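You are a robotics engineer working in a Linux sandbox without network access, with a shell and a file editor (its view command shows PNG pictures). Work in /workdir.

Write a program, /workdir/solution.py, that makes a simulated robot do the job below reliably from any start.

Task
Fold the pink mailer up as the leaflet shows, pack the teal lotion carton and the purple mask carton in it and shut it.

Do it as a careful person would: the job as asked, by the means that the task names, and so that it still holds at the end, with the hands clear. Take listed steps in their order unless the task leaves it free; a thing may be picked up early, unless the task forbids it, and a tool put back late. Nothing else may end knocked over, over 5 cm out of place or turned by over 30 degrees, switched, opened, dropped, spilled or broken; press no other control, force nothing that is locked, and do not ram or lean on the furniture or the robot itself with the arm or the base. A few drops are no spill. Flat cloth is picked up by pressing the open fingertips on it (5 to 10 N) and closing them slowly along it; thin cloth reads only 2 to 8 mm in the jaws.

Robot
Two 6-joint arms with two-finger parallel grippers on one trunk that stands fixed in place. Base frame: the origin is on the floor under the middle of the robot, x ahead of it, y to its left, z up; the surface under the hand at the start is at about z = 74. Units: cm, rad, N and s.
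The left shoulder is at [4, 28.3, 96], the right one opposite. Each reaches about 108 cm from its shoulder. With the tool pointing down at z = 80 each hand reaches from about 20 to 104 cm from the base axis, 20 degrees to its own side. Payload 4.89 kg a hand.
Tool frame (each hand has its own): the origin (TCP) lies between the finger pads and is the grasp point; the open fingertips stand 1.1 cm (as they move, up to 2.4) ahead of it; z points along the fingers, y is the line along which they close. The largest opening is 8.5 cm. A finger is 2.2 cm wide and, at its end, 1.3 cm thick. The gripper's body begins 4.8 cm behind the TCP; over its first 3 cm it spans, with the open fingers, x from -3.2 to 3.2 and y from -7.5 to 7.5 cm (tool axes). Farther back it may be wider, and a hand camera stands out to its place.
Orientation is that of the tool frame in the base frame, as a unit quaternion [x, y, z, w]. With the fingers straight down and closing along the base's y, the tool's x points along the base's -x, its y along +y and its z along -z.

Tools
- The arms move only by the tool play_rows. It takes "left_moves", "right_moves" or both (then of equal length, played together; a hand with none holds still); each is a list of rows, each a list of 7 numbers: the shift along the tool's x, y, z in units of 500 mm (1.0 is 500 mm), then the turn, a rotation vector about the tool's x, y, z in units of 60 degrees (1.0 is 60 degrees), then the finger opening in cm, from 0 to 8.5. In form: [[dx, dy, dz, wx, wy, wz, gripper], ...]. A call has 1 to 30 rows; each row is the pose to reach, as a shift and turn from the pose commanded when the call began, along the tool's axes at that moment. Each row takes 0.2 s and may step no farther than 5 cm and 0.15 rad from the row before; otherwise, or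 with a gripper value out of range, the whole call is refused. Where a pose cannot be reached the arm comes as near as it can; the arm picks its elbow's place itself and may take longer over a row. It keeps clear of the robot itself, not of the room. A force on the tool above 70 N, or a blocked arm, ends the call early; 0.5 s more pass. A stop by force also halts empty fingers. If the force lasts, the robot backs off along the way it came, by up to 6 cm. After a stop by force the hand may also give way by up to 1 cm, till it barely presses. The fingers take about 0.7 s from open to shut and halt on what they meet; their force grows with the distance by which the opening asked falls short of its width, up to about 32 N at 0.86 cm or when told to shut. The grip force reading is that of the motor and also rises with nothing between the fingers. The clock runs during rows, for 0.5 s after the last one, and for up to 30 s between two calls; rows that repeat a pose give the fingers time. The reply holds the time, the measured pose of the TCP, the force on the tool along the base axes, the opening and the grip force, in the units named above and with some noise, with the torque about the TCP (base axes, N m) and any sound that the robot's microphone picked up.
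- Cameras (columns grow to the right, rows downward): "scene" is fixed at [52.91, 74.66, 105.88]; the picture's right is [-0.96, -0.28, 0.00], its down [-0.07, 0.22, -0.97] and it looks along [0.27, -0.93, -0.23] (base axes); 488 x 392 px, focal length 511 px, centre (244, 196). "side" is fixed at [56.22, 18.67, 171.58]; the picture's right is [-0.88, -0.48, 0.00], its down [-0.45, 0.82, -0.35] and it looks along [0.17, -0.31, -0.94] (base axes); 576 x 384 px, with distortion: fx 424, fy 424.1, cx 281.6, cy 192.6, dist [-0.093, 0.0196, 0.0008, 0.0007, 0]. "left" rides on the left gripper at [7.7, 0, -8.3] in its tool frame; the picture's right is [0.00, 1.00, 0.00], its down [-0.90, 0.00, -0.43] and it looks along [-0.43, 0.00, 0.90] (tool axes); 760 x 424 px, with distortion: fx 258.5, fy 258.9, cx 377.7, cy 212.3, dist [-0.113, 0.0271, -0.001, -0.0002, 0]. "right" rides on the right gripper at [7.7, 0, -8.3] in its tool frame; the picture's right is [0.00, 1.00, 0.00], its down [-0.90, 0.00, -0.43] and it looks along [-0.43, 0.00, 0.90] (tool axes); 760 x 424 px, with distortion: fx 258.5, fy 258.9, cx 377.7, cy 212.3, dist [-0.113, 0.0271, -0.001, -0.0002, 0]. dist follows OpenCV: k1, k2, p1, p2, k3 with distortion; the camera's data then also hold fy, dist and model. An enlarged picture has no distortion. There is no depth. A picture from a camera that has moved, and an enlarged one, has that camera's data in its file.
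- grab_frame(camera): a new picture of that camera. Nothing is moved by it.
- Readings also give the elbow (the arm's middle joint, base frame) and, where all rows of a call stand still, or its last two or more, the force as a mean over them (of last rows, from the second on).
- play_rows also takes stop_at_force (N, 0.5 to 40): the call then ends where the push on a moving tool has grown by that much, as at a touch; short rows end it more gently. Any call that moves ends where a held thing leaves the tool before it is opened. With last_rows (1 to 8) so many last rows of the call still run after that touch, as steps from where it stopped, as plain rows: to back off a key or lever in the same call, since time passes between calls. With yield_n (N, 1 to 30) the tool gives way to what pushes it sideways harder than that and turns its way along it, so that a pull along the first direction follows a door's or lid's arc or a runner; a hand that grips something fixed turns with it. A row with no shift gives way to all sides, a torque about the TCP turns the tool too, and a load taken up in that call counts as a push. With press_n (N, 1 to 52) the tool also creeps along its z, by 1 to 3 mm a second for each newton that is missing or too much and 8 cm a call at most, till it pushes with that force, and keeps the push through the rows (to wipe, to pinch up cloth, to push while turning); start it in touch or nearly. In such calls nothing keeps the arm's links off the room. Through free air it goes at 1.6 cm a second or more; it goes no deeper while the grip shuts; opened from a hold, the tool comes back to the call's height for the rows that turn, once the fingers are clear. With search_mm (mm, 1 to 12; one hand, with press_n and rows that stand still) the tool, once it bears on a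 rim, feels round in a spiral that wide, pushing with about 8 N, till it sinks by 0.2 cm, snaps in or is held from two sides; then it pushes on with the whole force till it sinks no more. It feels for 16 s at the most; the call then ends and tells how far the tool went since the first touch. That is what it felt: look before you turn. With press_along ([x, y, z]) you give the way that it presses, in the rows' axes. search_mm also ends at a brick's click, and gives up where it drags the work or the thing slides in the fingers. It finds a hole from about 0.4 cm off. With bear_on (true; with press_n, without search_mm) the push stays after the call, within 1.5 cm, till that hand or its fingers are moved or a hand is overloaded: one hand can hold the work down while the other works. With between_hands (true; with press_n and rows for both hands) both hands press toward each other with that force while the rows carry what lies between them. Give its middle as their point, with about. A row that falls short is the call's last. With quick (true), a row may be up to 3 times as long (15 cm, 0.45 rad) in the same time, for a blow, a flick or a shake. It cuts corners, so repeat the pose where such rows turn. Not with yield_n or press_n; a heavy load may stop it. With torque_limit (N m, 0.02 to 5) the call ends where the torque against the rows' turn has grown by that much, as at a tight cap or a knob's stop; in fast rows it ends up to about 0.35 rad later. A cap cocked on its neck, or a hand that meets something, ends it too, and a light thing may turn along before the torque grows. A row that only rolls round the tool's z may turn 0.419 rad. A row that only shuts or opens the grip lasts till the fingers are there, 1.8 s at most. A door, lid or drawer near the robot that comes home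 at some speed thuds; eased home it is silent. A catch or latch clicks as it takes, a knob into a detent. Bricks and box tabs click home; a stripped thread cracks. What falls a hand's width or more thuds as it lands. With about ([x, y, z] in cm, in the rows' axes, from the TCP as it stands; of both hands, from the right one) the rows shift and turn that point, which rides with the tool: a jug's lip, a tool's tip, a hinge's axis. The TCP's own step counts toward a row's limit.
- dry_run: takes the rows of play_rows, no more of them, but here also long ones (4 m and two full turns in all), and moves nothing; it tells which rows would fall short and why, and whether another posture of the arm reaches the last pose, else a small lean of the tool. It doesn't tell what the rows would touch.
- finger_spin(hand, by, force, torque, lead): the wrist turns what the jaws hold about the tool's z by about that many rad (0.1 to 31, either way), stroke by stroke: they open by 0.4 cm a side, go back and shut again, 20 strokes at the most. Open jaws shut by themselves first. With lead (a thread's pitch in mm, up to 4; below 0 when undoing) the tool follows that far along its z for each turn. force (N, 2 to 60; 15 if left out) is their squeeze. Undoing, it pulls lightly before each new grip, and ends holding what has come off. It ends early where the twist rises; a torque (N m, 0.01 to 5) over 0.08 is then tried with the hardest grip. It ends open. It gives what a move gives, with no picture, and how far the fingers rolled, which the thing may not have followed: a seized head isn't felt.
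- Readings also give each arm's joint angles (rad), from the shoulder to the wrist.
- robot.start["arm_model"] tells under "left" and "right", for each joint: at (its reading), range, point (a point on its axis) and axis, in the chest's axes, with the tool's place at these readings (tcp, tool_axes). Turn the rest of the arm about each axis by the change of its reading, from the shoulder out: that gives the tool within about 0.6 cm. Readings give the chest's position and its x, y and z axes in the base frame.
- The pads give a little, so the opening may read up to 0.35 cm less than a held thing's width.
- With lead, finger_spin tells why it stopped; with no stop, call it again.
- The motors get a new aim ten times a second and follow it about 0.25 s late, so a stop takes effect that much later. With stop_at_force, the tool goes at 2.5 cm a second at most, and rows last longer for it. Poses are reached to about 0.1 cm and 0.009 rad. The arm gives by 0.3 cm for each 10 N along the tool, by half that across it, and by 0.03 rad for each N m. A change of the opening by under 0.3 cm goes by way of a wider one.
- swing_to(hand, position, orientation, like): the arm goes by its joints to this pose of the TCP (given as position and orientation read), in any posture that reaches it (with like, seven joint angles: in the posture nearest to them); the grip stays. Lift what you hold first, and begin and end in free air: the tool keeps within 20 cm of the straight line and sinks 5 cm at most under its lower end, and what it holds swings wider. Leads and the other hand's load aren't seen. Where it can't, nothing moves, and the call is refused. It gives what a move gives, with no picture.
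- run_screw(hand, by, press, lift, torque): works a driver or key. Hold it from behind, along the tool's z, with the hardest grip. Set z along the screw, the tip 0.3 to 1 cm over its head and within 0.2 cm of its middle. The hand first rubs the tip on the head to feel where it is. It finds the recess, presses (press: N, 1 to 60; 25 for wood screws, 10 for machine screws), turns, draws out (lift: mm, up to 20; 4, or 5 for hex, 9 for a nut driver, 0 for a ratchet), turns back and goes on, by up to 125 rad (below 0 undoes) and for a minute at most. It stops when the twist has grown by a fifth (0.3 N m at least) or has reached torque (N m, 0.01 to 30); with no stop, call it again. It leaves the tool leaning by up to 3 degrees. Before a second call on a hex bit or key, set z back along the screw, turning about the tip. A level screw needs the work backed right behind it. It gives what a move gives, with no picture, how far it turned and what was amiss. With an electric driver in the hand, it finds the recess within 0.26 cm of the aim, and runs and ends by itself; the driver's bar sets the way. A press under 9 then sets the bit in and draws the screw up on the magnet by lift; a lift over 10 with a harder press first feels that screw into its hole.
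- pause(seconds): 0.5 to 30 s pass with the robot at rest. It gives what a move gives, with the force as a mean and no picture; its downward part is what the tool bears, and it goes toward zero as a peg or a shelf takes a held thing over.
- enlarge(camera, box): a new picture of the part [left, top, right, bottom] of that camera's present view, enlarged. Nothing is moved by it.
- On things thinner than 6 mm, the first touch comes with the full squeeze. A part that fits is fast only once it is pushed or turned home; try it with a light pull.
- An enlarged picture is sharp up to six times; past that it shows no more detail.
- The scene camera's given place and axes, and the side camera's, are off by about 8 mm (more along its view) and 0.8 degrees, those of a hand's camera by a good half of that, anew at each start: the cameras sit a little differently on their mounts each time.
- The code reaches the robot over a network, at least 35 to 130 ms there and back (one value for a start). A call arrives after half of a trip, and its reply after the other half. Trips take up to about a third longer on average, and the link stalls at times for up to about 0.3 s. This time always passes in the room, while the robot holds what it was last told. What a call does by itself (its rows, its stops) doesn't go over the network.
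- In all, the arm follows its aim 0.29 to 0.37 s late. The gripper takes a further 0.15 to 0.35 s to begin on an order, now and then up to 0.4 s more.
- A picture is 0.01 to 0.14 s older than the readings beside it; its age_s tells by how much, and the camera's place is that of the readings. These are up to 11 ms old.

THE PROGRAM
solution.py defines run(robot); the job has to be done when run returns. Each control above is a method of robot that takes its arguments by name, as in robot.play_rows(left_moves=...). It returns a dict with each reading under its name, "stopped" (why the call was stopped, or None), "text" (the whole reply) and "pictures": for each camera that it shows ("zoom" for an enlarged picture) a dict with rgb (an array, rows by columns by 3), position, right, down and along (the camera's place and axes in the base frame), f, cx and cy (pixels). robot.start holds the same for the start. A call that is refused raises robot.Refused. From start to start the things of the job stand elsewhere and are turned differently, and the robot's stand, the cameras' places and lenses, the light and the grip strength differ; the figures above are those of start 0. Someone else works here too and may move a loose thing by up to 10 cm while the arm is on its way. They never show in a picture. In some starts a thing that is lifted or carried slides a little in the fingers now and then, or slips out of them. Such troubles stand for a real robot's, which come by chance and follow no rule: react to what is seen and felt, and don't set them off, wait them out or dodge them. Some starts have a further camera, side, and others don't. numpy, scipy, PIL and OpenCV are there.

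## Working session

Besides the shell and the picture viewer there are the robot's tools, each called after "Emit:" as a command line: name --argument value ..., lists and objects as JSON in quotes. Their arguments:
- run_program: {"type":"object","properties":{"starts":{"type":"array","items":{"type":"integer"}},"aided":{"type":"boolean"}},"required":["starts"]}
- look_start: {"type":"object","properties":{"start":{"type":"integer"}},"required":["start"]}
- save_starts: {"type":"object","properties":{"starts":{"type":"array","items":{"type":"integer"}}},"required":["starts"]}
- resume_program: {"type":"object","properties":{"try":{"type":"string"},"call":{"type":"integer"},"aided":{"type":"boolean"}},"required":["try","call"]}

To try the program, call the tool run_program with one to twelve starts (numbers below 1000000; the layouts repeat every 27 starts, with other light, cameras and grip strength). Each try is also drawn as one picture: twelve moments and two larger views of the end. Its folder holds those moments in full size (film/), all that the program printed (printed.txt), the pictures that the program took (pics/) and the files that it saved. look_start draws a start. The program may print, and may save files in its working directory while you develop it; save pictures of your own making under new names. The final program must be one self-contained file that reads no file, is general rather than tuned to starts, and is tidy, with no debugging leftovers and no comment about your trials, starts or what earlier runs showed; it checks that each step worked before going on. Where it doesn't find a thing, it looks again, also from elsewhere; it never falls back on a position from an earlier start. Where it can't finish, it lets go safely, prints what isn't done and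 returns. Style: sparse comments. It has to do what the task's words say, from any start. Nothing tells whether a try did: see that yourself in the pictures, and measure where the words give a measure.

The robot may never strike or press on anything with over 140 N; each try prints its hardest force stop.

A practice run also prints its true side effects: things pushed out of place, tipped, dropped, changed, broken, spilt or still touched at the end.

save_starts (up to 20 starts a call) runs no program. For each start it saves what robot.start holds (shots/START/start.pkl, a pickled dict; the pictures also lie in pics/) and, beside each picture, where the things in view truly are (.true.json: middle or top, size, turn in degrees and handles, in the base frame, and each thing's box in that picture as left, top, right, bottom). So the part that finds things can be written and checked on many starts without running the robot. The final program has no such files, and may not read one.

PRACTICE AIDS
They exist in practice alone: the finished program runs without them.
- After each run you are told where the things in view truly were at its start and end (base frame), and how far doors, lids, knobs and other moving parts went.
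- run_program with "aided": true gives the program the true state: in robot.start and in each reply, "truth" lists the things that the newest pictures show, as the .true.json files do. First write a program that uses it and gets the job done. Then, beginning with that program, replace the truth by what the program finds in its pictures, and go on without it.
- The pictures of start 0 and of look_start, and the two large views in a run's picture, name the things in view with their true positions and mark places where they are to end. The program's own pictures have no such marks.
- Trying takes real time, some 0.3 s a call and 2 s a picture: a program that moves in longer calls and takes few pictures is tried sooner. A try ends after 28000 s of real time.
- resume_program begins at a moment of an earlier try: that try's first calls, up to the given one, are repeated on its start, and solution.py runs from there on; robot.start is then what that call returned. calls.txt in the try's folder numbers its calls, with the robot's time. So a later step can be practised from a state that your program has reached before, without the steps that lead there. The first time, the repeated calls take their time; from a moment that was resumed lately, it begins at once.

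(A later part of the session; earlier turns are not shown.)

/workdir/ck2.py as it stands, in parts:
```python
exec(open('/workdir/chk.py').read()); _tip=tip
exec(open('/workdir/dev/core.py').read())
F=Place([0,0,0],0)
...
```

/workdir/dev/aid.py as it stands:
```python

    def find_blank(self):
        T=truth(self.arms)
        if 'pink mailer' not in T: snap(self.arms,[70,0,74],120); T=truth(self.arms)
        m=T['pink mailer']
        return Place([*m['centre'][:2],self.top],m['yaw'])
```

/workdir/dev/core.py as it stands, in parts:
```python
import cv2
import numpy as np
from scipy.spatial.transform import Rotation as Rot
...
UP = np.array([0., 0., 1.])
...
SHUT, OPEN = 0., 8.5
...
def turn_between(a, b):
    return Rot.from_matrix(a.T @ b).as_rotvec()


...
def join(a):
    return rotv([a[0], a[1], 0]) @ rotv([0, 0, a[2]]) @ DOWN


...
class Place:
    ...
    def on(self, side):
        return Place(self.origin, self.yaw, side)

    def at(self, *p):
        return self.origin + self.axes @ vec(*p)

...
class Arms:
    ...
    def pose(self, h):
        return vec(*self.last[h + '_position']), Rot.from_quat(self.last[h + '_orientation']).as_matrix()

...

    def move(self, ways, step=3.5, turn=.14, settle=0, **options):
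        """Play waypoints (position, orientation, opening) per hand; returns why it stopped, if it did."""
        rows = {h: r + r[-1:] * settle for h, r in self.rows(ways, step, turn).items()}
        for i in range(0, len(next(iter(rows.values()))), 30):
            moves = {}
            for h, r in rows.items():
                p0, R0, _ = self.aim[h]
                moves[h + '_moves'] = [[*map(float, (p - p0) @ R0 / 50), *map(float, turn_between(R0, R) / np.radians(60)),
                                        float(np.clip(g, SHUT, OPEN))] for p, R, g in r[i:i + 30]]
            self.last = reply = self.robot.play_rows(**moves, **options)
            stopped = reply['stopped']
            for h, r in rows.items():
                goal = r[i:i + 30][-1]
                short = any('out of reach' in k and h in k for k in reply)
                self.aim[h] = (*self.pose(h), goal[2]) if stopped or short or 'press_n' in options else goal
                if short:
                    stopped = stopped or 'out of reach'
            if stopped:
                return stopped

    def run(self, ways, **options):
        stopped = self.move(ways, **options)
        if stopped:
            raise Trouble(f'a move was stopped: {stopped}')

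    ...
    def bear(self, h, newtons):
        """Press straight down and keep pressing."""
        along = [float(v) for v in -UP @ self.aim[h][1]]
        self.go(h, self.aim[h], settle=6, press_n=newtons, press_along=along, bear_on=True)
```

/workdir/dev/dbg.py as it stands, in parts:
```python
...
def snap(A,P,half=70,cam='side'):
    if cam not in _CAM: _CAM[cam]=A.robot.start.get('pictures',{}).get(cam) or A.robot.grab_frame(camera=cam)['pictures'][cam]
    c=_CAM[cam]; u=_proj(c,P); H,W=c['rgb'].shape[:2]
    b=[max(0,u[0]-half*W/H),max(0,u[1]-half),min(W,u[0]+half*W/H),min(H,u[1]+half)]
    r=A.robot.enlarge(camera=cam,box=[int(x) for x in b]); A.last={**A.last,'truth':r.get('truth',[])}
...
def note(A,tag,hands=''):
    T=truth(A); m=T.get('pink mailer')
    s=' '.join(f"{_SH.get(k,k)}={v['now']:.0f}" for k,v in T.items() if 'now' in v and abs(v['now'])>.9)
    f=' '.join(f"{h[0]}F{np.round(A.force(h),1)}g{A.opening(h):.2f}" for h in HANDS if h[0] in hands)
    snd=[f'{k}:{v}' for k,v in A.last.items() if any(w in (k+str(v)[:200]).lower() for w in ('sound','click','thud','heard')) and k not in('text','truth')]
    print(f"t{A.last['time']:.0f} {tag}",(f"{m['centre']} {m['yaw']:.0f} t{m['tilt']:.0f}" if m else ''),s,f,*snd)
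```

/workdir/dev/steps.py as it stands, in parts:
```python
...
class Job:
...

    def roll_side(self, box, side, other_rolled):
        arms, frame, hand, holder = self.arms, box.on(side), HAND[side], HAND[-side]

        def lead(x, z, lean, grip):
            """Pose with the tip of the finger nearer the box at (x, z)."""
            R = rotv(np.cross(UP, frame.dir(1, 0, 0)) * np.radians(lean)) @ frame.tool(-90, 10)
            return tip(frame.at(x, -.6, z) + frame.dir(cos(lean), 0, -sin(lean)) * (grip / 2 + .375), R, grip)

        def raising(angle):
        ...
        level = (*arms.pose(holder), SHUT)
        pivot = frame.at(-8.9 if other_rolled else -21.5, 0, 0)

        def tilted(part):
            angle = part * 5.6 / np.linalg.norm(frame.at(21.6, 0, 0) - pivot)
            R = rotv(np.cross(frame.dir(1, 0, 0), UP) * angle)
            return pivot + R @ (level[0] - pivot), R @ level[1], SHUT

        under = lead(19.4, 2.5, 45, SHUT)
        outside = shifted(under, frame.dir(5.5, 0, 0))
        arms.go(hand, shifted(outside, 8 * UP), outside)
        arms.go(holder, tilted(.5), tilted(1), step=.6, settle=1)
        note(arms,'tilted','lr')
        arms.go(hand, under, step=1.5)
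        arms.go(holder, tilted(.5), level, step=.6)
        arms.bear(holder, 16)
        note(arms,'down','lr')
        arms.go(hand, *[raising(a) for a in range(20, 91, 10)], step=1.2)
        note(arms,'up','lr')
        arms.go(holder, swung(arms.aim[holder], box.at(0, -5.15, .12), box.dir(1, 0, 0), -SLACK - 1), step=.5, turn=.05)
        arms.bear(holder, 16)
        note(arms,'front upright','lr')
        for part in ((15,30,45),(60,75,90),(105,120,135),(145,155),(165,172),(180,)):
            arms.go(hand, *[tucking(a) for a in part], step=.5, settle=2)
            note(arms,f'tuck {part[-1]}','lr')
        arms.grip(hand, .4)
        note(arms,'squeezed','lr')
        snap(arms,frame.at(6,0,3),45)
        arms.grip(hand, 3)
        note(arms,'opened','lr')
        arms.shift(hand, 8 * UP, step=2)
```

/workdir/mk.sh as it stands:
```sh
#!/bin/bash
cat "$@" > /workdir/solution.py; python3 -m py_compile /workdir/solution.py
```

Emit:
resume_program --try "runs/019_start5" --call 46 --aided true

```text
start 5: the program crashed; ended at 216 s after 41 calls; force stops 0; side effects: care box front is still touched; care box left side is still touched; care box left inner is still touched; picture: runs/021_start5/film.png
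truly, at the start (base frame, cm): pink mailer middle [76.1, -19.8, 74.1], turned 76.0 degrees; teal lotion carton middle [84.9, 19.5, 74.9], turned -20.0 degrees; pink mailer inside top [75.7, -19.7, 74.3], turned 76.0 degrees; purple mask carton middle [84.9, -42.8, 74.9], turned -107.0 degrees; pink mailer right lid wing middle [62.6, -6.3, 74.1], turned to 0.0 degrees (shut 90.0, open 0.0); pink mailer right back ear middle [70.8, -7.5, 74.1], turned to 0.0 degrees (shut 90.0, open 0.0); pink mailer right inner wall middle [80.5, -1.8, 74.1], turned to -0.0 degrees (shut 90.0, open 0.0); pink mailer right wall top middle [79.7, -5.0, 74.1], turned to -0.0 degrees (shut 90.0, open 0.0); pink mailer left lid wing middle [58.0, -25.6, 74.1], turned to 0.0 degrees (shut 90.0, open 0.0); pink mailer tuck flap middle [52.9, -14.2, 74.1], turned to -0.0 degrees (shut 90.0, open 0.0); pink mailer lid middle [60.3, -16.0, 74.1], turned to -0.0 degrees (shut 90.0, open 0.0); pink mailer right outer wall middle [78.9, -8.3, 74.1], turned to -0.0 degrees (shut 90.0, open 0.0); pink mailer left back ear middle [65.7, -28.4, 74.1], turned to 0.0 degrees (shut 90.0, open 0.0); pink mailer back wall middle [68.1, -17.9, 74.1], turned to -0.0 degrees (shut 90.0, open 0.0); pink mailer left inner wall middle [71.7, -37.9, 74.1], turned to -0.0 degrees (shut 90.0, open 0.0); pink mailer left wall top middle [72.5, -34.7, 74.1], turned to -0.0 degrees (shut 90.0, open 0.0)
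truly, at the end (base frame, cm): pink mailer middle [61.7, -4.1, 74.2], turned -86.0 degrees; teal lotion carton middle [84.9, 19.5, 74.9], turned -20.0 degrees; pink mailer inside top [62.1, -4.1, 74.3], turned -86.0 degrees; purple mask carton middle [84.9, -42.8, 74.9], turned -107.0 degrees; pink mailer left inner wall middle [61.2, 2.9, 78.0], turned to 98.8 degrees (shut 90.0, open 0.0); pink mailer left wall top middle [61.1, 4.5, 80.5], turned to 55.3 degrees (shut 90.0, open 0.0); pink mailer left outer wall middle [61.1, 4.7, 77.2], turned to 88.8 degrees (shut 90.0, open 0.0); pink mailer left front ear middle [58.3, 4.1, 77.0], turned to 90.1 degrees (shut 90.0, open 0.0); pink mailer front wall middle [56.6, -4.5, 77.2], turned to 90.7 degrees (shut 90.0, open 0.0); pink mailer left back ear middle [65.0, 4.6, 77.6], turned to 89.0 degrees (shut 90.0, open 0.0); pink mailer right front ear middle [59.4, -13.5, 77.0], turned to 71.9 degrees (shut 90.0, open 0.0); pink mailer right back ear middle [66.2, -12.7, 77.6], turned to 80.9 degrees (shut 90.0, open 0.0); pink mailer right outer wall middle [62.6, -16.0, 74.2], turned to 0.9 degrees (shut 90.0, open 0.0); pink mailer back wall middle [67.8, -3.7, 77.1], turned to 72.6 degrees (shut 90.0, open 0.0); pink mailer left lid wing middle [69.4, 6.3, 84.8], turned to 0.7 degrees (shut 90.0, open 0.0); pink mailer right wall top middle [62.8, -19.4, 74.3], turned to 1.2 degrees (shut 90.0, open 0.0)
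truly, parts that move: pink mailer right lid wing turns from 90 (shut) to 0 (open) degrees: 0 at the start, 0 to 0.1 on the way, 0.1 at the end; pink mailer right back ear turns from 90 (shut) to 0 (open) degrees: 0 at the start, -7.3 to 151 on the way, 80.9 at the end; pink mailer right inner wall turns from 90 (shut) to 0 (open) degrees: -0 at the start, -0 to 1.3 on the way, 1.3 at the end; pink mailer right wall top turns from 90 (shut) to 0 (open) degrees: -0 at the start, -0 to 1.6 on the way, 1.2 at the end; pink mailer left lid wing turns from 90 (shut) to 0 (open) degrees: 0 at the start, 0 to 0.8 on the way, 0.7 at the end; pink mailer tuck flap turns from 90 (shut) to 0 (open) degrees: -0 at the start, -0 to -0 on the way, -0 at the end; pink mailer lid turns from 90 (shut) to 0 (open) degrees: -0 at the start, -0 to 1 on the way, 0.8 at the end; pink mailer right outer wall turns from 90 (shut) to 0 (open) degrees: -0 at the start, -0 to 4.3 on the way, 0.9 at the end
0.1 -0.1]g0.00 rF[-2.8  0.  13. ]g0.29
t173 back ear over [61.7, -4.1, 74.1] -86 t0 lbe=155 F=80 rfe=72 B=73 lfe=-5 lt=1 rbe=81 lF[-0.7  0.5  0.1]g0.00 rF[-1.9 -0.6 14. ]g0.29
t176 back ear free [61.7, -4.1, 74.2] -86 t0 F=80 lt=1 lbe=83 rfe=72 lfe=-5 rbe=81 B=72 rt=1 lF[ 0.2 -0.3 -0.8]g0.00 rF[-1.5  0.8 12.3]g0.29
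t187 front ear over [61.6, -4.1, 74.2] -85 t0 lfe=171 F=80 rfe=72 lbe=83 lt=1 rbe=81 B=72 rt=1 lF[ 0.7 -0.4  0.9]g0.00 rF[-2.2 -3.7 14.7]g0.31
t190 front ear free [61.6, -4.1, 74.2] -86 t0 F=80 rfe=72 lfe=76 rbe=81 lt=1 lbe=83 B=72 rt=1 lF[0.5 0.7 0.1]g0.00 rF[-0.8 -4.  13.5]g0.31
t194 tilted [61.6, -4.3, 76.0] -86 t8 F=76 rfe=72 ro=4 rbe=81 lt=1 B=72 lfe=76 rt=2 lbe=83 ri=1 lF[-0.3  0.5  0.1]g0.00 rF[-0.2  0.4 -0.1]g0.29
t199 down [61.7, -4.2, 74.2] -86 t0 li=7 F=80 rfe=72 lt=8 lo=15 rbe=81 lfe=76 B=72 rt=1 lbe=83 lF[-0.1  0.5 -0.7]g0.00 rF[-1.8 -1.2 16.3]g0.29
t203 up [61.7, -4.2, 74.2] -86 t0 F=80 li=5 lt=6 rfe=72 lo=87 lfe=89 lbe=88 rbe=81 B=72 rt=1 lF[-0.6  1.3  0.4]g5.55 rF[-1.  0. 15.]g0.29
t206 front upright [61.7, -4.2, 74.2] -86 t0 F=91 li=5 lt=6 rfe=72 lo=87 lfe=89 lbe=88 rbe=81 B=72 rt=1 lF[0.1 0.6 0. ]g5.55 rF[-2.3 -2.3 15.8]g0.30
t210 tuck 45 [61.7, -4.2, 74.1] -86 t0 li=13 lt=33 F=91 rfe=72 lo=90 lfe=90 lbe=92 rbe=81 B=72 rt=1 lF[-0.5  1.6  0.6]g5.55 rF[-1.3 -2.2 14.8]g0.29
t212 tuck 90 [61.7, -4.2, 74.1] -86 t0 lt=66 li=27 F=91 lo=90 lfe=90 rfe=72 lbe=98 rbe=81 B=73 lF[0.  1.  2.2]g4.98 rF[-1.3 -2.4 14.7]g0.29
t215 tuck 135 [61.7, -4.2, 74.1] -86 t0 lt=61 li=75 lo=90 lfe=90 F=91 lbe=94 rfe=72 rbe=81 B=73 rt=1 lF[ 0.4 -0.7  2.4]g3.83 rF[-1.7  0.5 14.7]g0.29
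Traceback (most recent call last):
  File "solution.py", line 450, in run
    j.roll_side(j.find_blank(),-1,False)
    ~~~~~~~~~~~^^^^^^^^^^^^^^^^^^^^^^^^^
  File "solution.py", line 426, in roll_side
    arms.go(hand, *[tucking(a) for a in part], step=.5, settle=2)
    ~~~~~~~^^^^^^^^^^^^^^^^^^^^^^^^^^^^^^^^^^^^^^^^^^^^^^^^^^^^^^
  File "solution.py", line 173, in go
    self.run({h: way}, **options)
    ~~~~~~~~^^^^^^^^^^^^^^^^^^^^^
  File "solution.py", line 170, in run
    raise Trouble(f'a move was stopped: {stopped}')
<run_path>.Trouble: a move was stopped: stopped in row 4 (left hand): the held thing left the tool; the commanded pose is now the measured one
```

```bash
cd /workdir; python3 - <<'E'
s=open('dev/core.py').read()
a=s.index("    def move(self"); b=s.index("    def run(self")
s=s[:a]+'''    def move(self, ways, step=3.5, turn=.14, settle=0, carrying=False, **options):
        """Play waypoints (position, orientation, opening) per hand; returns why it stopped, if it did."""
        rows = {h: r + r[-1:] * settle for h, r in self.rows(ways, step, turn).items()}
        while any(rows.values()):
            moves = {}
            for h, r in rows.items():
                p0, R0, _ = self.aim[h]
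                moves[h + '_moves'] = [[*map(float, (p - p0) @ R0 / 50), *map(float, turn_between(R0, R) / np.radians(60)),
                                        float(np.clip(g, SHUT, OPEN))] for p, R, g in r[:30]]
            self.last = reply = self.robot.play_rows(**moves, **options)
            stopped, played = reply['stopped'], min(30, len(r))
            if stopped:
                row = re.search(r'row (\\d+)', stopped)
                played = min(played, int(row.group(1))) if row else played
            elif any('out of reach' in key for key in reply):
                stopped = 'out of reach'
            for h, r in rows.items():
                goal = r[played - 1]
                self.aim[h] = (*self.pose(h), goal[2]) if stopped or 'press_n' in options else goal
            if stopped and (carrying or 'left the tool' not in stopped):
                return stopped
            if stopped:
                rows = self.rows({h: r[played - 1:] for h, r in rows.items()}, step * 1.01, turn * 1.01)
            else:
                rows = {h: r[played:] for h, r in rows.items()}

'''+s[b:]
s=s.replace("import cv2\n","import re\n\nimport cv2\n",1)
open('dev/core.py','w').write(s)
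s=open('dev/steps.py').read()
s=s.replace("def roll_side(self, box, side, other_rolled):","def roll_side(self, box, side, other_rolled, skip=0):")
a=s.index("        under = lead(19.4"); b=s.index("        for part in ((15")
s=s[:a]+"        if not skip:\n"+''.join('    '+l+'\n' for l in s[a:b].splitlines())+s[b:]
s=s.replace("(165,172),(180,)):","(165,172),(180,))[skip:]:")
open('dev/steps.py','w').write(s)
E
cat > dev/main.py <<'E'

def run(robot):
    j=Job(robot); j.edge=53; j.centre=-4; A=j.arms
    b=j.find_blank(); snap(A,b.on(-1).at(6,0,3),42)
    A.bear('right',16)
    j.roll_side(b,-1,False,3)
    snap(A,b.origin+8*UP,110,'scene'); snap(A,b.origin,50); note(A,'end')
E
./mk.sh dev/core.py dev/dbg.py dev/steps.py dev/aid.py dev/main.py; tail -4 runs/021_start5/calls.txt
```

```text
84 209.5 s play_rows
85 212.4 s play_rows
86 214.7 s play_rows
87 216.2 s play_rows
```

Emit:
resume_program --try "runs/021_start5" --call 86 --aided true

```text
start 5: the program ran to its end; ended at 228 s after 14 calls; force stops 0; side effects: care box front is still touched; picture: runs/022_start5/film.png
truly, at the start (base frame, cm): pink mailer middle [76.1, -19.8, 74.1], turned 76.0 degrees; teal lotion carton middle [84.9, 19.5, 74.9], turned -20.0 degrees; pink mailer inside top [75.7, -19.7, 74.3], turned 76.0 degrees; purple mask carton middle [84.9, -42.8, 74.9], turned -107.0 degrees; pink mailer right lid wing middle [62.6, -6.3, 74.1], turned to 0.0 degrees (shut 90.0, open 0.0); pink mailer right back ear middle [70.8, -7.5, 74.1], turned to 0.0 degrees (shut 90.0, open 0.0); pink mailer right inner wall middle [80.5, -1.8, 74.1], turned to -0.0 degrees (shut 90.0, open 0.0); pink mailer right wall top middle [79.7, -5.0, 74.1], turned to -0.0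 degrees (shut 90.0, open 0.0); pink mailer left lid wing middle [58.0, -25.6, 74.1], turned to 0.0 degrees (shut 90.0, open 0.0); pink mailer tuck flap middle [52.9, -14.2, 74.1], turned to -0.0 degrees (shut 90.0, open 0.0); pink mailer lid middle [60.3, -16.0, 74.1], turned to -0.0 degrees (shut 90.0, open 0.0); pink mailer right outer wall middle [78.9, -8.3, 74.1], turned to -0.0 degrees (shut 90.0, open 0.0); pink mailer left back ear middle [65.7, -28.4, 74.1], turned to 0.0 degrees (shut 90.0, open 0.0); pink mailer back wall middle [68.1, -17.9, 74.1], turned to -0.0 degrees (shut 90.0, open 0.0); pink mailer left inner wall middle [71.7, -37.9, 74.1], turned to -0.0 degrees (shut 90.0, open 0.0); pink mailer left wall top middle [72.5, -34.7, 74.1], turned to -0.0 degrees (shut 90.0, open 0.0)
truly, at the end (base frame, cm): pink mailer middle [61.9, -4.1, 74.2], turned -86.0 degrees; teal lotion carton middle [84.9, 19.5, 74.9], turned -20.0 degrees; pink mailer inside top [62.3, -4.1, 74.3], turned -86.0 degrees; purple mask carton middle [84.9, -42.8, 74.9], turned -107.0 degrees; pink mailer front wall middle [56.7, -4.5, 77.2], turned to 90.6 degrees (shut 90.0, open 0.0); pink mailer right front ear middle [59.6, -13.2, 77.0], turned to 79.9 degrees (shut 90.0, open 0.0); pink mailer left inner wall middle [61.1, 5.8, 80.8], turned to 70.0 degrees (shut 90.0, open 0.0); pink mailer left wall top middle [60.9, 8.5, 79.3], turned to 34.2 degrees (shut 90.0, open 0.0); pink mailer left lid wing middle [69.1, 6.4, 84.9], turned to 0.3 degrees (shut 90.0, open 0.0); pink mailer left front ear middle [58.4, 4.1, 77.0], turned to 90.0 degrees (shut 90.0, open 0.0); pink mailer right back ear middle [66.3, -12.7, 77.5], turned to 80.7 degrees (shut 90.0, open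 0.0); pink mailer left back ear middle [65.0, 4.9, 77.6], turned to 82.2 degrees (shut 90.0, open 0.0); pink mailer right outer wall middle [62.7, -16.0, 74.2], turned to 0.8 degrees (shut 90.0, open 0.0); pink mailer left outer wall middle [61.1, 6.6, 76.6], turned to 51.7 degrees (shut 90.0, open 0.0); pink mailer back wall middle [67.8, -3.7, 77.1], turned to 74.5 degrees (shut 90.0, open 0.0); pink mailer lid middle [69.9, -3.5, 84.9], turned to 0.8 degrees (shut 90.0, open 0.0)
truly, parts that move: pink mailer right lid wing turns from 90 (shut) to 0 (open) degrees: 0 at the start, 0 to 0.1 on the way, 0.1 at the end; pink mailer right back ear turns from 90 (shut) to 0 (open) degrees: 0 at the start, -7.3 to 150.6 on the way, 80.7 at the end; pink mailer right inner wall turns from 90 (shut) to 0 (open) degrees: -0 at the start, -0 to 1.3 on the way, 1.3 at the end; pink mailer right wall top turns from 90 (shut) to 0 (open) degrees: -0 at the start, -0 to 1.6 on the way, 1.2 at the end; pink mailer left lid wing turns from 90 (shut) to 0 (open) degrees: 0 at the start, 0 to 0.3 on the way, 0.3 at the end; pink mailer tuck flap turns from 90 (shut) to 0 (open) degrees: -0 at the start, -0 to -0 on the way, -0 at the end; pink mailer lid turns from 90 (shut) to 0 (open) degrees: -0 at the start, -0 to 1 on the way, 0.8 at the end; pink mailer right outer wall turns from 90 (shut) to 0 (open) degrees: -0 at the start, -0 to 4.1 on the way, 0.8 at the end
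t218 tuck 155 [61.8, -4.2, 74.1] -86 t0 li=96 lt=57 lo=89 lfe=90 F=91 lbe=89 rfe=80 rbe=81 B=73 rt=1 lF[-1.6  1.   4.9]g2.79 rF[-2.   0.8 16.8]g0.27
t220 tuck 172 [61.9, -4.2, 74.2] -86 t0 li=112 lt=53 lo=90 lfe=90 F=91 lbe=89 rfe=80 rbe=81 B=73 rt=1 lF[ 1.5 -2.6  2.7]g1.95 rF[-2.4 -0.3 16.6]g0.27
t222 tuck 180 [61.8, -4.2, 74.1] -86 t0 li=122 lt=50 lo=90 lfe=90 F=91 lbe=90 rfe=80 rbe=81 B=74 rt=1 lF[ 1.6 -3.7  3.1]g1.39 rF[-1.7  0.7 16.8]g0.27
t224 squeezed [61.8, -4.2, 74.1] -86 t0 li=123 lo=90 lt=54 lfe=90 F=91 lbe=90 rfe=80 rbe=81 B=74 rt=1 lF[ 0.8 -0.3  2.7]g1.02 rF[-1.6  0.8 16.9]g0.27
t226 opened [61.9, -4.2, 74.1] -86 t0 li=118 lt=42 lo=90 lfe=90 F=91 lbe=89 rfe=80 rbe=81 B=74 rt=1 lF[ 0.8 -2.5  3.3]g3.08 rF[-1.6  0.9 16.6]g0.27
t228 end [61.9, -4.1, 74.2] -86 t0 F=91 rfe=80 li=70 lt=34 lfe=90 rbe=81 lbe=82 lo=52 B=74
```

```bash
cd /workdir; ls; cat dev/core.py
```

```text
__pycache__
chk.py
ck2.py
dev
geo.py
last.sh
m.png
m1.png
m1_1.png
m1_2.png
m2.png
mk.sh
mont.py
o27.py
ortho.py
pics
reach.py
runs
shots
solution.py
start0
summ.py
t1.py
tb.py
import re

import cv2
import numpy as np
from scipy.spatial.transform import Rotation as Rot

HANDS = ('left', 'right')
HAND = {-1: 'left', 1: 'right'}
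UP = np.array([0., 0., 1.])
DOWN = np.diag([-1., 1., -1.])
SHUT, OPEN = 0., 8.5
CARD = .24


class Trouble(Exception):
    pass


def vec(*v):
    return np.array(v, float)


def unit(v):
    return np.asarray(v, float) / np.linalg.norm(v)


def sin(deg):
    return np.sin(np.radians(deg))


def cos(deg):
    return np.cos(np.radians(deg))


def wrap(deg):
    return (deg + 180) % 360 - 180


def rotv(v):
    return cv2.Rodrigues(np.asarray(v, float))[0]


def rz(deg):
    return rotv([0, 0, np.radians(deg)])


def turn_between(a, b):
    return Rot.from_matrix(a.T @ b).as_rotvec()


def split(R):
    """Tool orientation as a lean vector and a roll from straight down."""
    axis = np.cross(UP, -R[:, 2])
    size = np.linalg.norm(axis)
    lean = axis / size * np.arctan2(size, -R[2, 2]) if size > 1e-9 else np.zeros(3)
    Z = rotv(-lean) @ R @ DOWN
    return np.r_[lean[:2], np.arctan2(Z[1, 0], Z[0, 0])]


def join(a):
    return rotv([a[0], a[1], 0]) @ rotv([0, 0, a[2]]) @ DOWN


def tip_length(grip):
    return np.sqrt(5.7 ** 2 - max(grip / 2 - .68, 0) ** 2) - 3.31


def tip(point, R, grip=SHUT):
    """Pose that puts the middle of the fingertips at the point."""
    return point - R[:, 2] * tip_length(grip), R, grip


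def against(point, normal, R, grip=SHUT):
    """Pose in which the fingertips just touch the face with this outward normal."""
    x, y, z = np.abs(normal @ R)
    return tip(point + normal * (1.1 * x + grip / 2 * y + max(.75 * y, 1.3 * y - .6 * z)), R, grip)


def shifted(pose, by):
    return pose[0] + by, pose[1], pose[2]


def backed(pose, by):
    return shifted(pose, -by * pose[1][:, 2])


def swung(pose, pivot, axis, deg):
    R = rotv(axis * np.radians(deg))
    return pivot + R @ (pose[0] - pivot), R @ pose[1], pose[2]


class Place:
    """Frame on the table: x to the right (mirrored for side -1), y ahead, z up."""

    def __init__(self, origin, yaw=-90., side=1):
        self.origin, self.yaw, self.side = np.asarray(origin, float), yaw, side
        self.axes = rz(yaw) @ np.diag([side, 1., 1.])

    def on(self, side):
        return Place(self.origin, self.yaw, side)

    def at(self, *p):
        return self.origin + self.axes @ vec(*p)

    def dir(self, *v):
        return self.axes @ vec(*v)

    def local(self, p):
        return (np.asarray(p) - self.origin) @ self.axes

    def tool(self, toward=0., lean=0., roll=0.):
        """Tool leaning toward an azimuth; at roll 0 its camera is on the near side, at 90 toward +x."""
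        axis = np.cross(UP, self.dir(cos(toward), sin(toward), 0))
        return rotv(axis * np.radians(lean)) @ rz(self.yaw + 90 + self.side * roll) @ DOWN


class Arms:
    def __init__(self, robot):
        self.robot, self.last = robot, robot.start
        self.aim = {}
        for h in HANDS:
            grip = self.opening(h)
            self.aim[h] = (*self.pose(h), min(grip, OPEN) if grip > .45 else SHUT)

    def pose(self, h):
        return vec(*self.last[h + '_position']), Rot.from_quat(self.last[h + '_orientation']).as_matrix()

    def opening(self, h):
        return self.last[h + '_opening']

    def force(self, h):
        return vec(*self.last.get(h + '_mean force', self.last[h + '_ft_force']))

    def rows(self, ways, step, turn):
        now = {h: self.aim[h] for h in ways}
        rows = {h: [] for h in ways}
        for k in range(max(map(len, ways.values()))):
            goal = {h: w[min(k, len(w) - 1)] for h, w in ways.items()}
            ends = {h: (split(now[h][1]), split(goal[h][1])) for h in ways}
            n = max(max(np.linalg.norm(goal[h][0] - now[h][0]) / step, np.linalg.norm(b - a) * 1.15 / turn)
                    for h, (a, b) in ends.items())
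            n = max(1, int(np.ceil(n - 1e-6)))
            for h, (a, b) in ends.items():
                (p, _, g), (q, _, e) = now[h], goal[h]
                rows[h] += [(p + (q - p) * t, join(a + (b - a) * t), g + (e - g) * t) for t in np.arange(1, n + 1) / n]
            now = goal
        return rows

    def move(self, ways, step=3.5, turn=.14, settle=0, carrying=False, **options):
        """Play waypoints (position, orientation, opening) per hand; returns why it stopped, if it did."""
        rows = {h: r + r[-1:] * settle for h, r in self.rows(ways, step, turn).items()}
        while any(rows.values()):
            moves = {}
            for h, r in rows.items():
                p0, R0, _ = self.aim[h]
                moves[h + '_moves'] = [[*map(float, (p - p0) @ R0 / 50), *map(float, turn_between(R0, R) / np.radians(60)),
                                        float(np.clip(g, SHUT, OPEN))] for p, R, g in r[:30]]
            self.last = reply = self.robot.play_rows(**moves, **options)
            stopped, played = reply['stopped'], min(30, len(r))
            if stopped:
                row = re.search(r'row (\d+)', stopped)
                played = min(played, int(row.group(1))) if row else played
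            elif any('out of reach' in key for key in reply):
                stopped = 'out of reach'
            for h, r in rows.items():
                goal = r[played - 1]
                self.aim[h] = (*self.pose(h), goal[2]) if stopped or 'press_n' in options else goal
            if stopped and (carrying or 'left the tool' not in stopped):
                return stopped
            if stopped:
                rows = self.rows({h: r[played - 1:] for h, r in rows.items()}, step * 1.01, turn * 1.01)
            else:
                rows = {h: r[played:] for h, r in rows.items()}

    def run(self, ways, **options):
        stopped = self.move(ways, **options)
        if stopped:
            raise Trouble(f'a move was stopped: {stopped}')

    def go(self, h, *way, **options):
        self.run({h: way}, **options)

    def both(self, left, right, **options):
        self.run({'left': left, 'right': right}, **options)

    def touch(self, h, *way, newtons=3, step=.35):
        return bool(self.move({h: way}, step=step, stop_at_force=newtons))

    def grip(self, h, opening):
        self.go(h, (*self.aim[h][:2], opening), settle=1)
        return self.opening(h)

    def shift(self, h, by, **options):
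        return self.go(h, shifted(self.aim[h], by), **options)

    def bear(self, h, newtons):
        """Press straight down and keep pressing."""
        along = [float(v) for v in -UP @ self.aim[h][1]]
        self.go(h, self.aim[h], settle=6, press_n=newtons, press_along=along, bear_on=True)
```

```bash
cd /workdir; cat dev/steps.py; cat dev/dbg.py; cat dev/aid.py; cat dev/main.py
```

```text
PRESS_POINTS = [(18.5, 0), (-18.5, 0), (12, 0), (-12, 0), (0, -8.5), (6, -8.5), (-6, -8.5), (0, 23.5),
                (5, 18.5), (-5, 18.5), (0, 13), (6, 8), (-6, 8), (6, 0), (-6, 0)]
MIDDLE = (0, 4.5, 0)
SLACK = 10


def within_reach(side, p):
    return np.hypot(p[0] - 4, p[1] + 28.3 * side) < 91


class Job:
    def __init__(self, robot):
        self.arms = Arms(robot)
        self.top = 74.

    def plan_stroke(self, blank, goal):
        """Largest part of the way that two fingertips pressed on the blank can slide it."""
        start, end, turn = blank.at(*MIDDLE), goal.at(*MIDDLE), wrap(goal.yaw - blank.yaw)
        if start[0] > end[0] + 5 and abs(turn) > 35:
            turn = 0.
        best = None
        for part in np.linspace(1, .1, 10):
            if abs(turn * part) > 62:
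                continue
            way = []
            for t in np.linspace(0, part, 9):
                yaw = blank.yaw + turn * t
                way.append(Place(start + (end - start) * t - rz(yaw) @ MIDDLE, yaw))
            tracks = [np.array([w.at(x, y, CARD) for w in way]) for x, y in PRESS_POINTS]
            tracks = [t for t in tracks if t[:, 0].min() > self.edge + 2.5 and t[:, 0].max() < self.edge + 34]
            for a in [t for t in tracks if all(within_reach(-1, p) for p in t)]:
                for b in [t for t in tracks if all(within_reach(1, p) for p in t)]:
                    span = np.linalg.norm(a[0] - b[0])
                    score = part * min(span, 34) ** 1.5 + .01 * span
                    if (a - b)[:, 1].min() > 15 and (best is None or score > best[0]):
                        best = score, a, b, turn * part
        if best is None:
            raise Trouble('the blank is out of reach')
        return best[1:]

    def slide(self, blank, goal):
        left, right, turn = self.plan_stroke(blank, goal)
        ways = []
        for side, track in ((-1, left), (1, right)):
            frame = Place(goal.origin, -90, side)
            rolls = np.linspace(-turn / 2, turn / 2, len(track)) * side
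            ways.append([against(p, UP, frame.tool(-45, 24, r)) for p, r in zip(track, rolls)])
        arms = self.arms
        arms.both(*([shifted(w[0], 9 * UP), shifted(w[0], .7 * UP)] for w in ways), settle=2)
        arms.both(*([arms.aim[h]] for h in HANDS), settle=6, press_n=7)
        note(arms,'pressed','lr')
        slips = [arms.aim[h][0] - w[0][0] for h, w in zip(HANDS, ways)]
        arms.both(*([shifted(p, d) for p in w[1:]] for w, d in zip(ways, slips)), step=1, press_n=7)
        note(arms,f'slid {turn:.0f} {slips}','lr')
        arms.both(*([shifted(arms.aim[h], .8 * UP), shifted(arms.aim[h], 1.8 * UP), shifted(arms.aim[h], 10 * UP)] for h in HANDS))

    def bring_to_edge(self):
        goal = Place([max(self.edge + 12.5, 69), self.centre, self.top], 90)
        for _ in range(9):
            blank = self.find_blank()
            off = blank.origin - goal.origin
            if abs(wrap(blank.yaw - goal.yaw)) < 7 and abs(off[0]) < 1.5 and abs(off[1]) < 3:
                return blank
            self.slide(blank, goal)
        raise Trouble('the blank does not slide into place')

    def fold_wall(self, place, length, to):
        """Lift the near wall where it overhangs the table and crease it well past upright."""
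        arms = self.arms
        frame = place.on(-1 if place.origin[1] > 0 else 1)
        pusher, holder = HAND[frame.side], HAND[-frame.side]
        hold = against(frame.at(-13.4, 2.3, CARD), UP, frame.tool(180, 56, 90))
        x, low, overlap = (-4.5, 56, 2.4) if length > 10 else (-6.3, 35, 1.8)

        def push(angle, radius):
            normal = frame.dir(0, -sin(angle), -cos(angle))
            point = frame.at(x, -5.15 - radius * cos(angle), .12 + radius * sin(angle)) + normal * .12
            return against(point, normal, frame.tool(-90, np.interp(angle, [35, 80, 95, 150], [35, low, low, 35])))

        far = length - overlap + .9
        under = shifted(push(0, far), -(1.45 * overlap + 1.2) * UP)
        before = shifted(under, frame.dir(0, -3.5, 0))
        arms.run({holder: [shifted(hold, 10 * UP), shifted(hold, 1 * UP)], pusher: [shifted(before, 14 * UP), before]}, settle=1)
        arms.bear(holder, 22)
        note(arms,'hold','lr')
        arms.go(pusher, under, step=2)
        arms.go(pusher, *[push(a, far) for a in (0, 15, 30, 45, 60, 75, 85)], *[push(a, 4.4) for a in range(90, 140, 8)], step=1.4)
        note(arms,'138','lr')
        for a in (150,158,to):
            arms.go(pusher, push(a, 4.4), step=.3,settle=2)
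            note(arms,f'over {a}','lr')
        arms.go(pusher, *[push(a, 4.4) for a in np.linspace(to, 70, 5)], backed(push(70, 4.4), 6), step=1.5)
        arms.go(holder, shifted(arms.aim[holder], .8 * UP), shifted(arms.aim[holder], 2 * UP), backed(arms.aim[holder], 12))
        note(arms,'free','lr')

    def turn_round(self, blank, flap):
        """Carry the blank by its upright tuck flap until the front wall overhangs the table."""
        arms = self.arms
        hand = 'left' if self.centre > 0 else 'right'
        goal = Place([self.edge + 7.6, self.centre, self.top], -90)
        turn = (goal.yaw - blank.yaw) % 360 if hand == 'left' else -((blank.yaw - goal.yaw) % 360)
        R = rz(wrap(blank.yaw - 90) - np.sign(turn) * 90) @ DOWN
        arms.go(hand, shifted(arms.aim[hand], 12 * UP), tip(flap + 6 * UP, R, OPEN), tip(flap - 3.2 * UP, R, OPEN), settle=1)
        if not .02 < arms.grip(hand, SHUT) < .6: print('grip?', arms.opening(hand))
        note(arms,'pinched','lr')
        held = blank.local(arms.aim[hand][0])
        way = [(Place(goal.origin, blank.yaw + turn * t).at(*held) + 1.2 * UP, rz(turn * t) @ R, SHUT) for t in np.linspace(0, 1, 13)]
        arms.go(hand, shifted(arms.aim[hand], 1.2 * UP), *way, shifted(way[-1], -1.2 * UP), step=1.6, turn=.1, settle=1)
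        note(arms,'turned','lr')
        for _ in range(3):
            off = goal.origin - self.find_blank().origin
            if abs(off[0]) < .6:
                break
            arms.go(hand, shifted(arms.aim[hand], .6 * UP), shifted(arms.aim[hand], off + .6 * UP), shifted(arms.aim[hand], off), step=.6, settle=1)
            note(arms,'moved','lr')
        arms.grip(hand, OPEN)
        arms.shift(hand, 7 * UP)
        self.stand_by()

    def stand_by(self, *hands):
        ways = {}
        for side in (-1, 1):
            frame = Place([self.edge + 7.6, self.centre, self.top], -90, side)
            if HAND[side] in (hands or HANDS):
                ways[HAND[side]] = [tip(frame.at(25, -8, 22), frame.tool(-20, 25, 0))]
        self.arms.run(ways)

    def hold_front(self, box, side):
        """The hand opposite the working side pinches the front wall and presses the box down."""
        arms, frame, hand = self.arms, box.on(side), HAND[-side]
        pinch = swung(tip(frame.at(-2.7, -5.15, 2.8), frame.tool(180, 30, -90), 4.5), box.at(0, -5.15, .12), box.dir(1, 0, 0), SLACK)
        arms.go(hand, shifted(backed(pinch, 9), frame.dir(0, -1, 0)), shifted(backed(pinch, 5), frame.dir(0, -.5, 0)), pinch, step=2.5, settle=2)
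        print('pinch',arms.grip(hand, SHUT))
        arms.bear(hand, 14)
        note(arms,'held','lr')

    def let_go(self, hand, opening=4.5):
        arms = self.arms
        arms.grip(hand, opening)
        arms.go(hand, backed(arms.aim[hand], 9), step=2.5)

    def fold_ears(self, box, side):
        arms, frame, hand = self.arms, box.on(side), HAND[side]

        def push(end, angle, radius=3.2):
            normal = frame.dir(sin(angle), end * cos(angle), 0)
            point = frame.at(8.49 + radius * cos(angle), end * (5.6 - radius * sin(angle)), 2.7) + normal * .12
            if end < 0:
                return against(point, normal, frame.tool(-20, 12))
            toward, lean, roll = (np.interp(angle, [-40, 20, 60, 100, 140], v) for v in
                                  ([0, 0, -30, -60, -70], [42, 40, 28, 20, 20], [90, 90, 60, 25, 0]))
            return against(point, normal, frame.tool(toward, lean, roll))

        start = shifted(push(1, -20), frame.dir(0, 2, 0))
        outside = shifted(start, frame.dir(6, 0, 2))
        arms.go(hand, shifted(outside, frame.dir(3, -6, 6)), outside, start, step=2.5)
        arms.go(hand, *[push(1, a) for a in np.linspace(-20, 158, 13)], step=.8, settle=2)
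        note(arms,'back ear over','lr')
        arms.go(hand, *[push(1, a) for a in (140, 120, 100, 80)], shifted(push(1, 75), frame.dir(2, 0, 0)), step=1.2)
        note(arms,'back ear free','lr')
        start = shifted(push(-1, -20), frame.dir(0, -2, 0))
        arms.go(hand, shifted(arms.aim[hand], frame.dir(0, -2, 7)), shifted(start, 7 * UP), start, step=2.5)
        arms.go(hand, *[push(-1, a) for a in range(-20, 141, 16)], step=.8)
        arms.touch(hand, *[push(-1, a) for a in (160, 175, 190, 200)], newtons=5)
        note(arms,'front ear over','lr')
        out = shifted(push(-1, 75), frame.dir(1.5, 0, 0))
        arms.go(hand, *[push(-1, a) for a in (140, 120, 100, 80)], out, shifted(out, frame.dir(2, 0, 7)), step=1.5)
        note(arms,'front ear free','lr')

    def roll_side(self, box, side, other_rolled, skip=0):
        arms, frame, hand, holder = self.arms, box.on(side), HAND[side], HAND[-side]

        def lead(x, z, lean, grip):
            """Pose with the tip of the finger nearer the box at (x, z)."""
            R = rotv(np.cross(UP, frame.dir(1, 0, 0)) * np.radians(lean)) @ frame.tool(-90, 10)
            return tip(frame.at(x, -.6, z) + frame.dir(cos(lean), 0, -sin(lean)) * (grip / 2 + .375), R, grip)

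        def raising(angle):
            lean, grip = np.interp(angle, [20, 90], [45, 28]), np.interp(angle, [45, 90], [0, 5.5])
            return lead(8.82 + 10.2 * cos(angle) + .5 * sin(angle), .12 + 10.2 * sin(angle) - .3 * cos(angle), lean, grip)

        def tucking(angle):
            lean, first = np.interp(angle, [0, 90, 135, 170], [28, 22, 12, 0]), min(angle, 90)
            gap = .12 + .375 * abs(cos(angle + lean))
            x = 8.82 - .68 * sin(first) - 4.1 * sin(angle) + gap * cos(angle)
            z = 6.22 + .68 * cos(first) + 4.1 * cos(angle) + gap * sin(angle)
            return lead(x, z + .2, lean, 5.5 if angle < 70 else min(5.5, (9.05 - x) / cos(lean) - .375))

        level = (*arms.pose(holder), SHUT)
        pivot = frame.at(-8.9 if other_rolled else -21.5, 0, 0)

        def tilted(part):
            angle = part * 5.6 / np.linalg.norm(frame.at(21.6, 0, 0) - pivot)
            R = rotv(np.cross(frame.dir(1, 0, 0), UP) * angle)
            return pivot + R @ (level[0] - pivot), R @ level[1], SHUT

        if not skip:
            under = lead(19.4, 2.5, 45, SHUT)
            outside = shifted(under, frame.dir(5.5, 0, 0))
            arms.go(hand, shifted(outside, 8 * UP), outside)
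            arms.go(holder, tilted(.5), tilted(1), step=.6, settle=1)
            note(arms,'tilted','lr')
            arms.go(hand, under, step=1.5)
            arms.go(holder, tilted(.5), level, step=.6)
            arms.bear(holder, 16)
            note(arms,'down','lr')
            arms.go(hand, *[raising(a) for a in range(20, 91, 10)], step=1.2)
            note(arms,'up','lr')
            arms.go(holder, swung(arms.aim[holder], box.at(0, -5.15, .12), box.dir(1, 0, 0), -SLACK - 1), step=.5, turn=.05)
            arms.bear(holder, 16)
            note(arms,'front upright','lr')
        for part in ((15,30,45),(60,75,90),(105,120,135),(145,155),(165,172),(180,))[skip:]:
            arms.go(hand, *[tucking(a) for a in part], step=.5, settle=2)
            note(arms,f'tuck {part[-1]}','lr')
        arms.grip(hand, .4)
        note(arms,'squeezed','lr')
        snap(arms,frame.at(6,0,3),45)
        arms.grip(hand, 3)
        note(arms,'opened','lr')
        arms.shift(hand, 8 * UP, step=2)
np.set_printoptions(precision=2, suppress=True, linewidth=170)
def _proj(c,P):
    d=np.asarray(P,float)-np.asarray(c['position']); z=d@c['along']
    return np.array([c['f']*(d@c['right'])/z+c['cx'],c['f']*(d@c['down'])/z+c['cy']])
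_CAM={}
def snap(A,P,half=70,cam='side'):
    if cam not in _CAM: _CAM[cam]=A.robot.start.get('pictures',{}).get(cam) or A.robot.grab_frame(camera=cam)['pictures'][cam]
    c=_CAM[cam]; u=_proj(c,P); H,W=c['rgb'].shape[:2]
    b=[max(0,u[0]-half*W/H),max(0,u[1]-half),min(W,u[0]+half*W/H),min(H,u[1]+half)]
    r=A.robot.enlarge(camera=cam,box=[int(x) for x in b]); A.last={**A.last,'truth':r.get('truth',[])}
def truth(A):
    t=A.last.get('truth') or []
    if isinstance(t,dict): t=t.get('things',t)
    return {x['name'].replace('pink mailer ',''):x for x in t}
_SH={'front wall':'F','back wall':'B','lid':'L','tuck flap':'T','right front ear':'rfe','left front ear':'lfe','right back ear':'rbe','left back ear':'lbe','right outer wall':'ro','left outer wall':'lo','right wall top':'rt','left wall top':'lt','right inner wall':'ri','left inner wall':'li'}
def note(A,tag,hands=''):
    T=truth(A); m=T.get('pink mailer')
    s=' '.join(f"{_SH.get(k,k)}={v['now']:.0f}" for k,v in T.items() if 'now' in v and abs(v['now'])>.9)
    f=' '.join(f"{h[0]}F{np.round(A.force(h),1)}g{A.opening(h):.2f}" for h in HANDS if h[0] in hands)
    snd=[f'{k}:{v}' for k,v in A.last.items() if any(w in (k+str(v)[:200]).lower() for w in ('sound','click','thud','heard')) and k not in('text','truth')]
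    print(f"t{A.last['time']:.0f} {tag}",(f"{m['centre']} {m['yaw']:.0f} t{m['tilt']:.0f}" if m else ''),s,f,*snd)

    def find_blank(self):
        T=truth(self.arms)
        if 'pink mailer' not in T: snap(self.arms,[70,0,74],120); T=truth(self.arms)
        m=T['pink mailer']
        return Place([*m['centre'][:2],self.top],m['yaw'])

def run(robot):
    j=Job(robot); j.edge=53; j.centre=-4; A=j.arms
    b=j.find_blank(); snap(A,b.on(-1).at(6,0,3),42)
    A.bear('right',16)
    j.roll_side(b,-1,False,3)
    snap(A,b.origin+8*UP,110,'scene'); snap(A,b.origin,50); note(A,'end')
```

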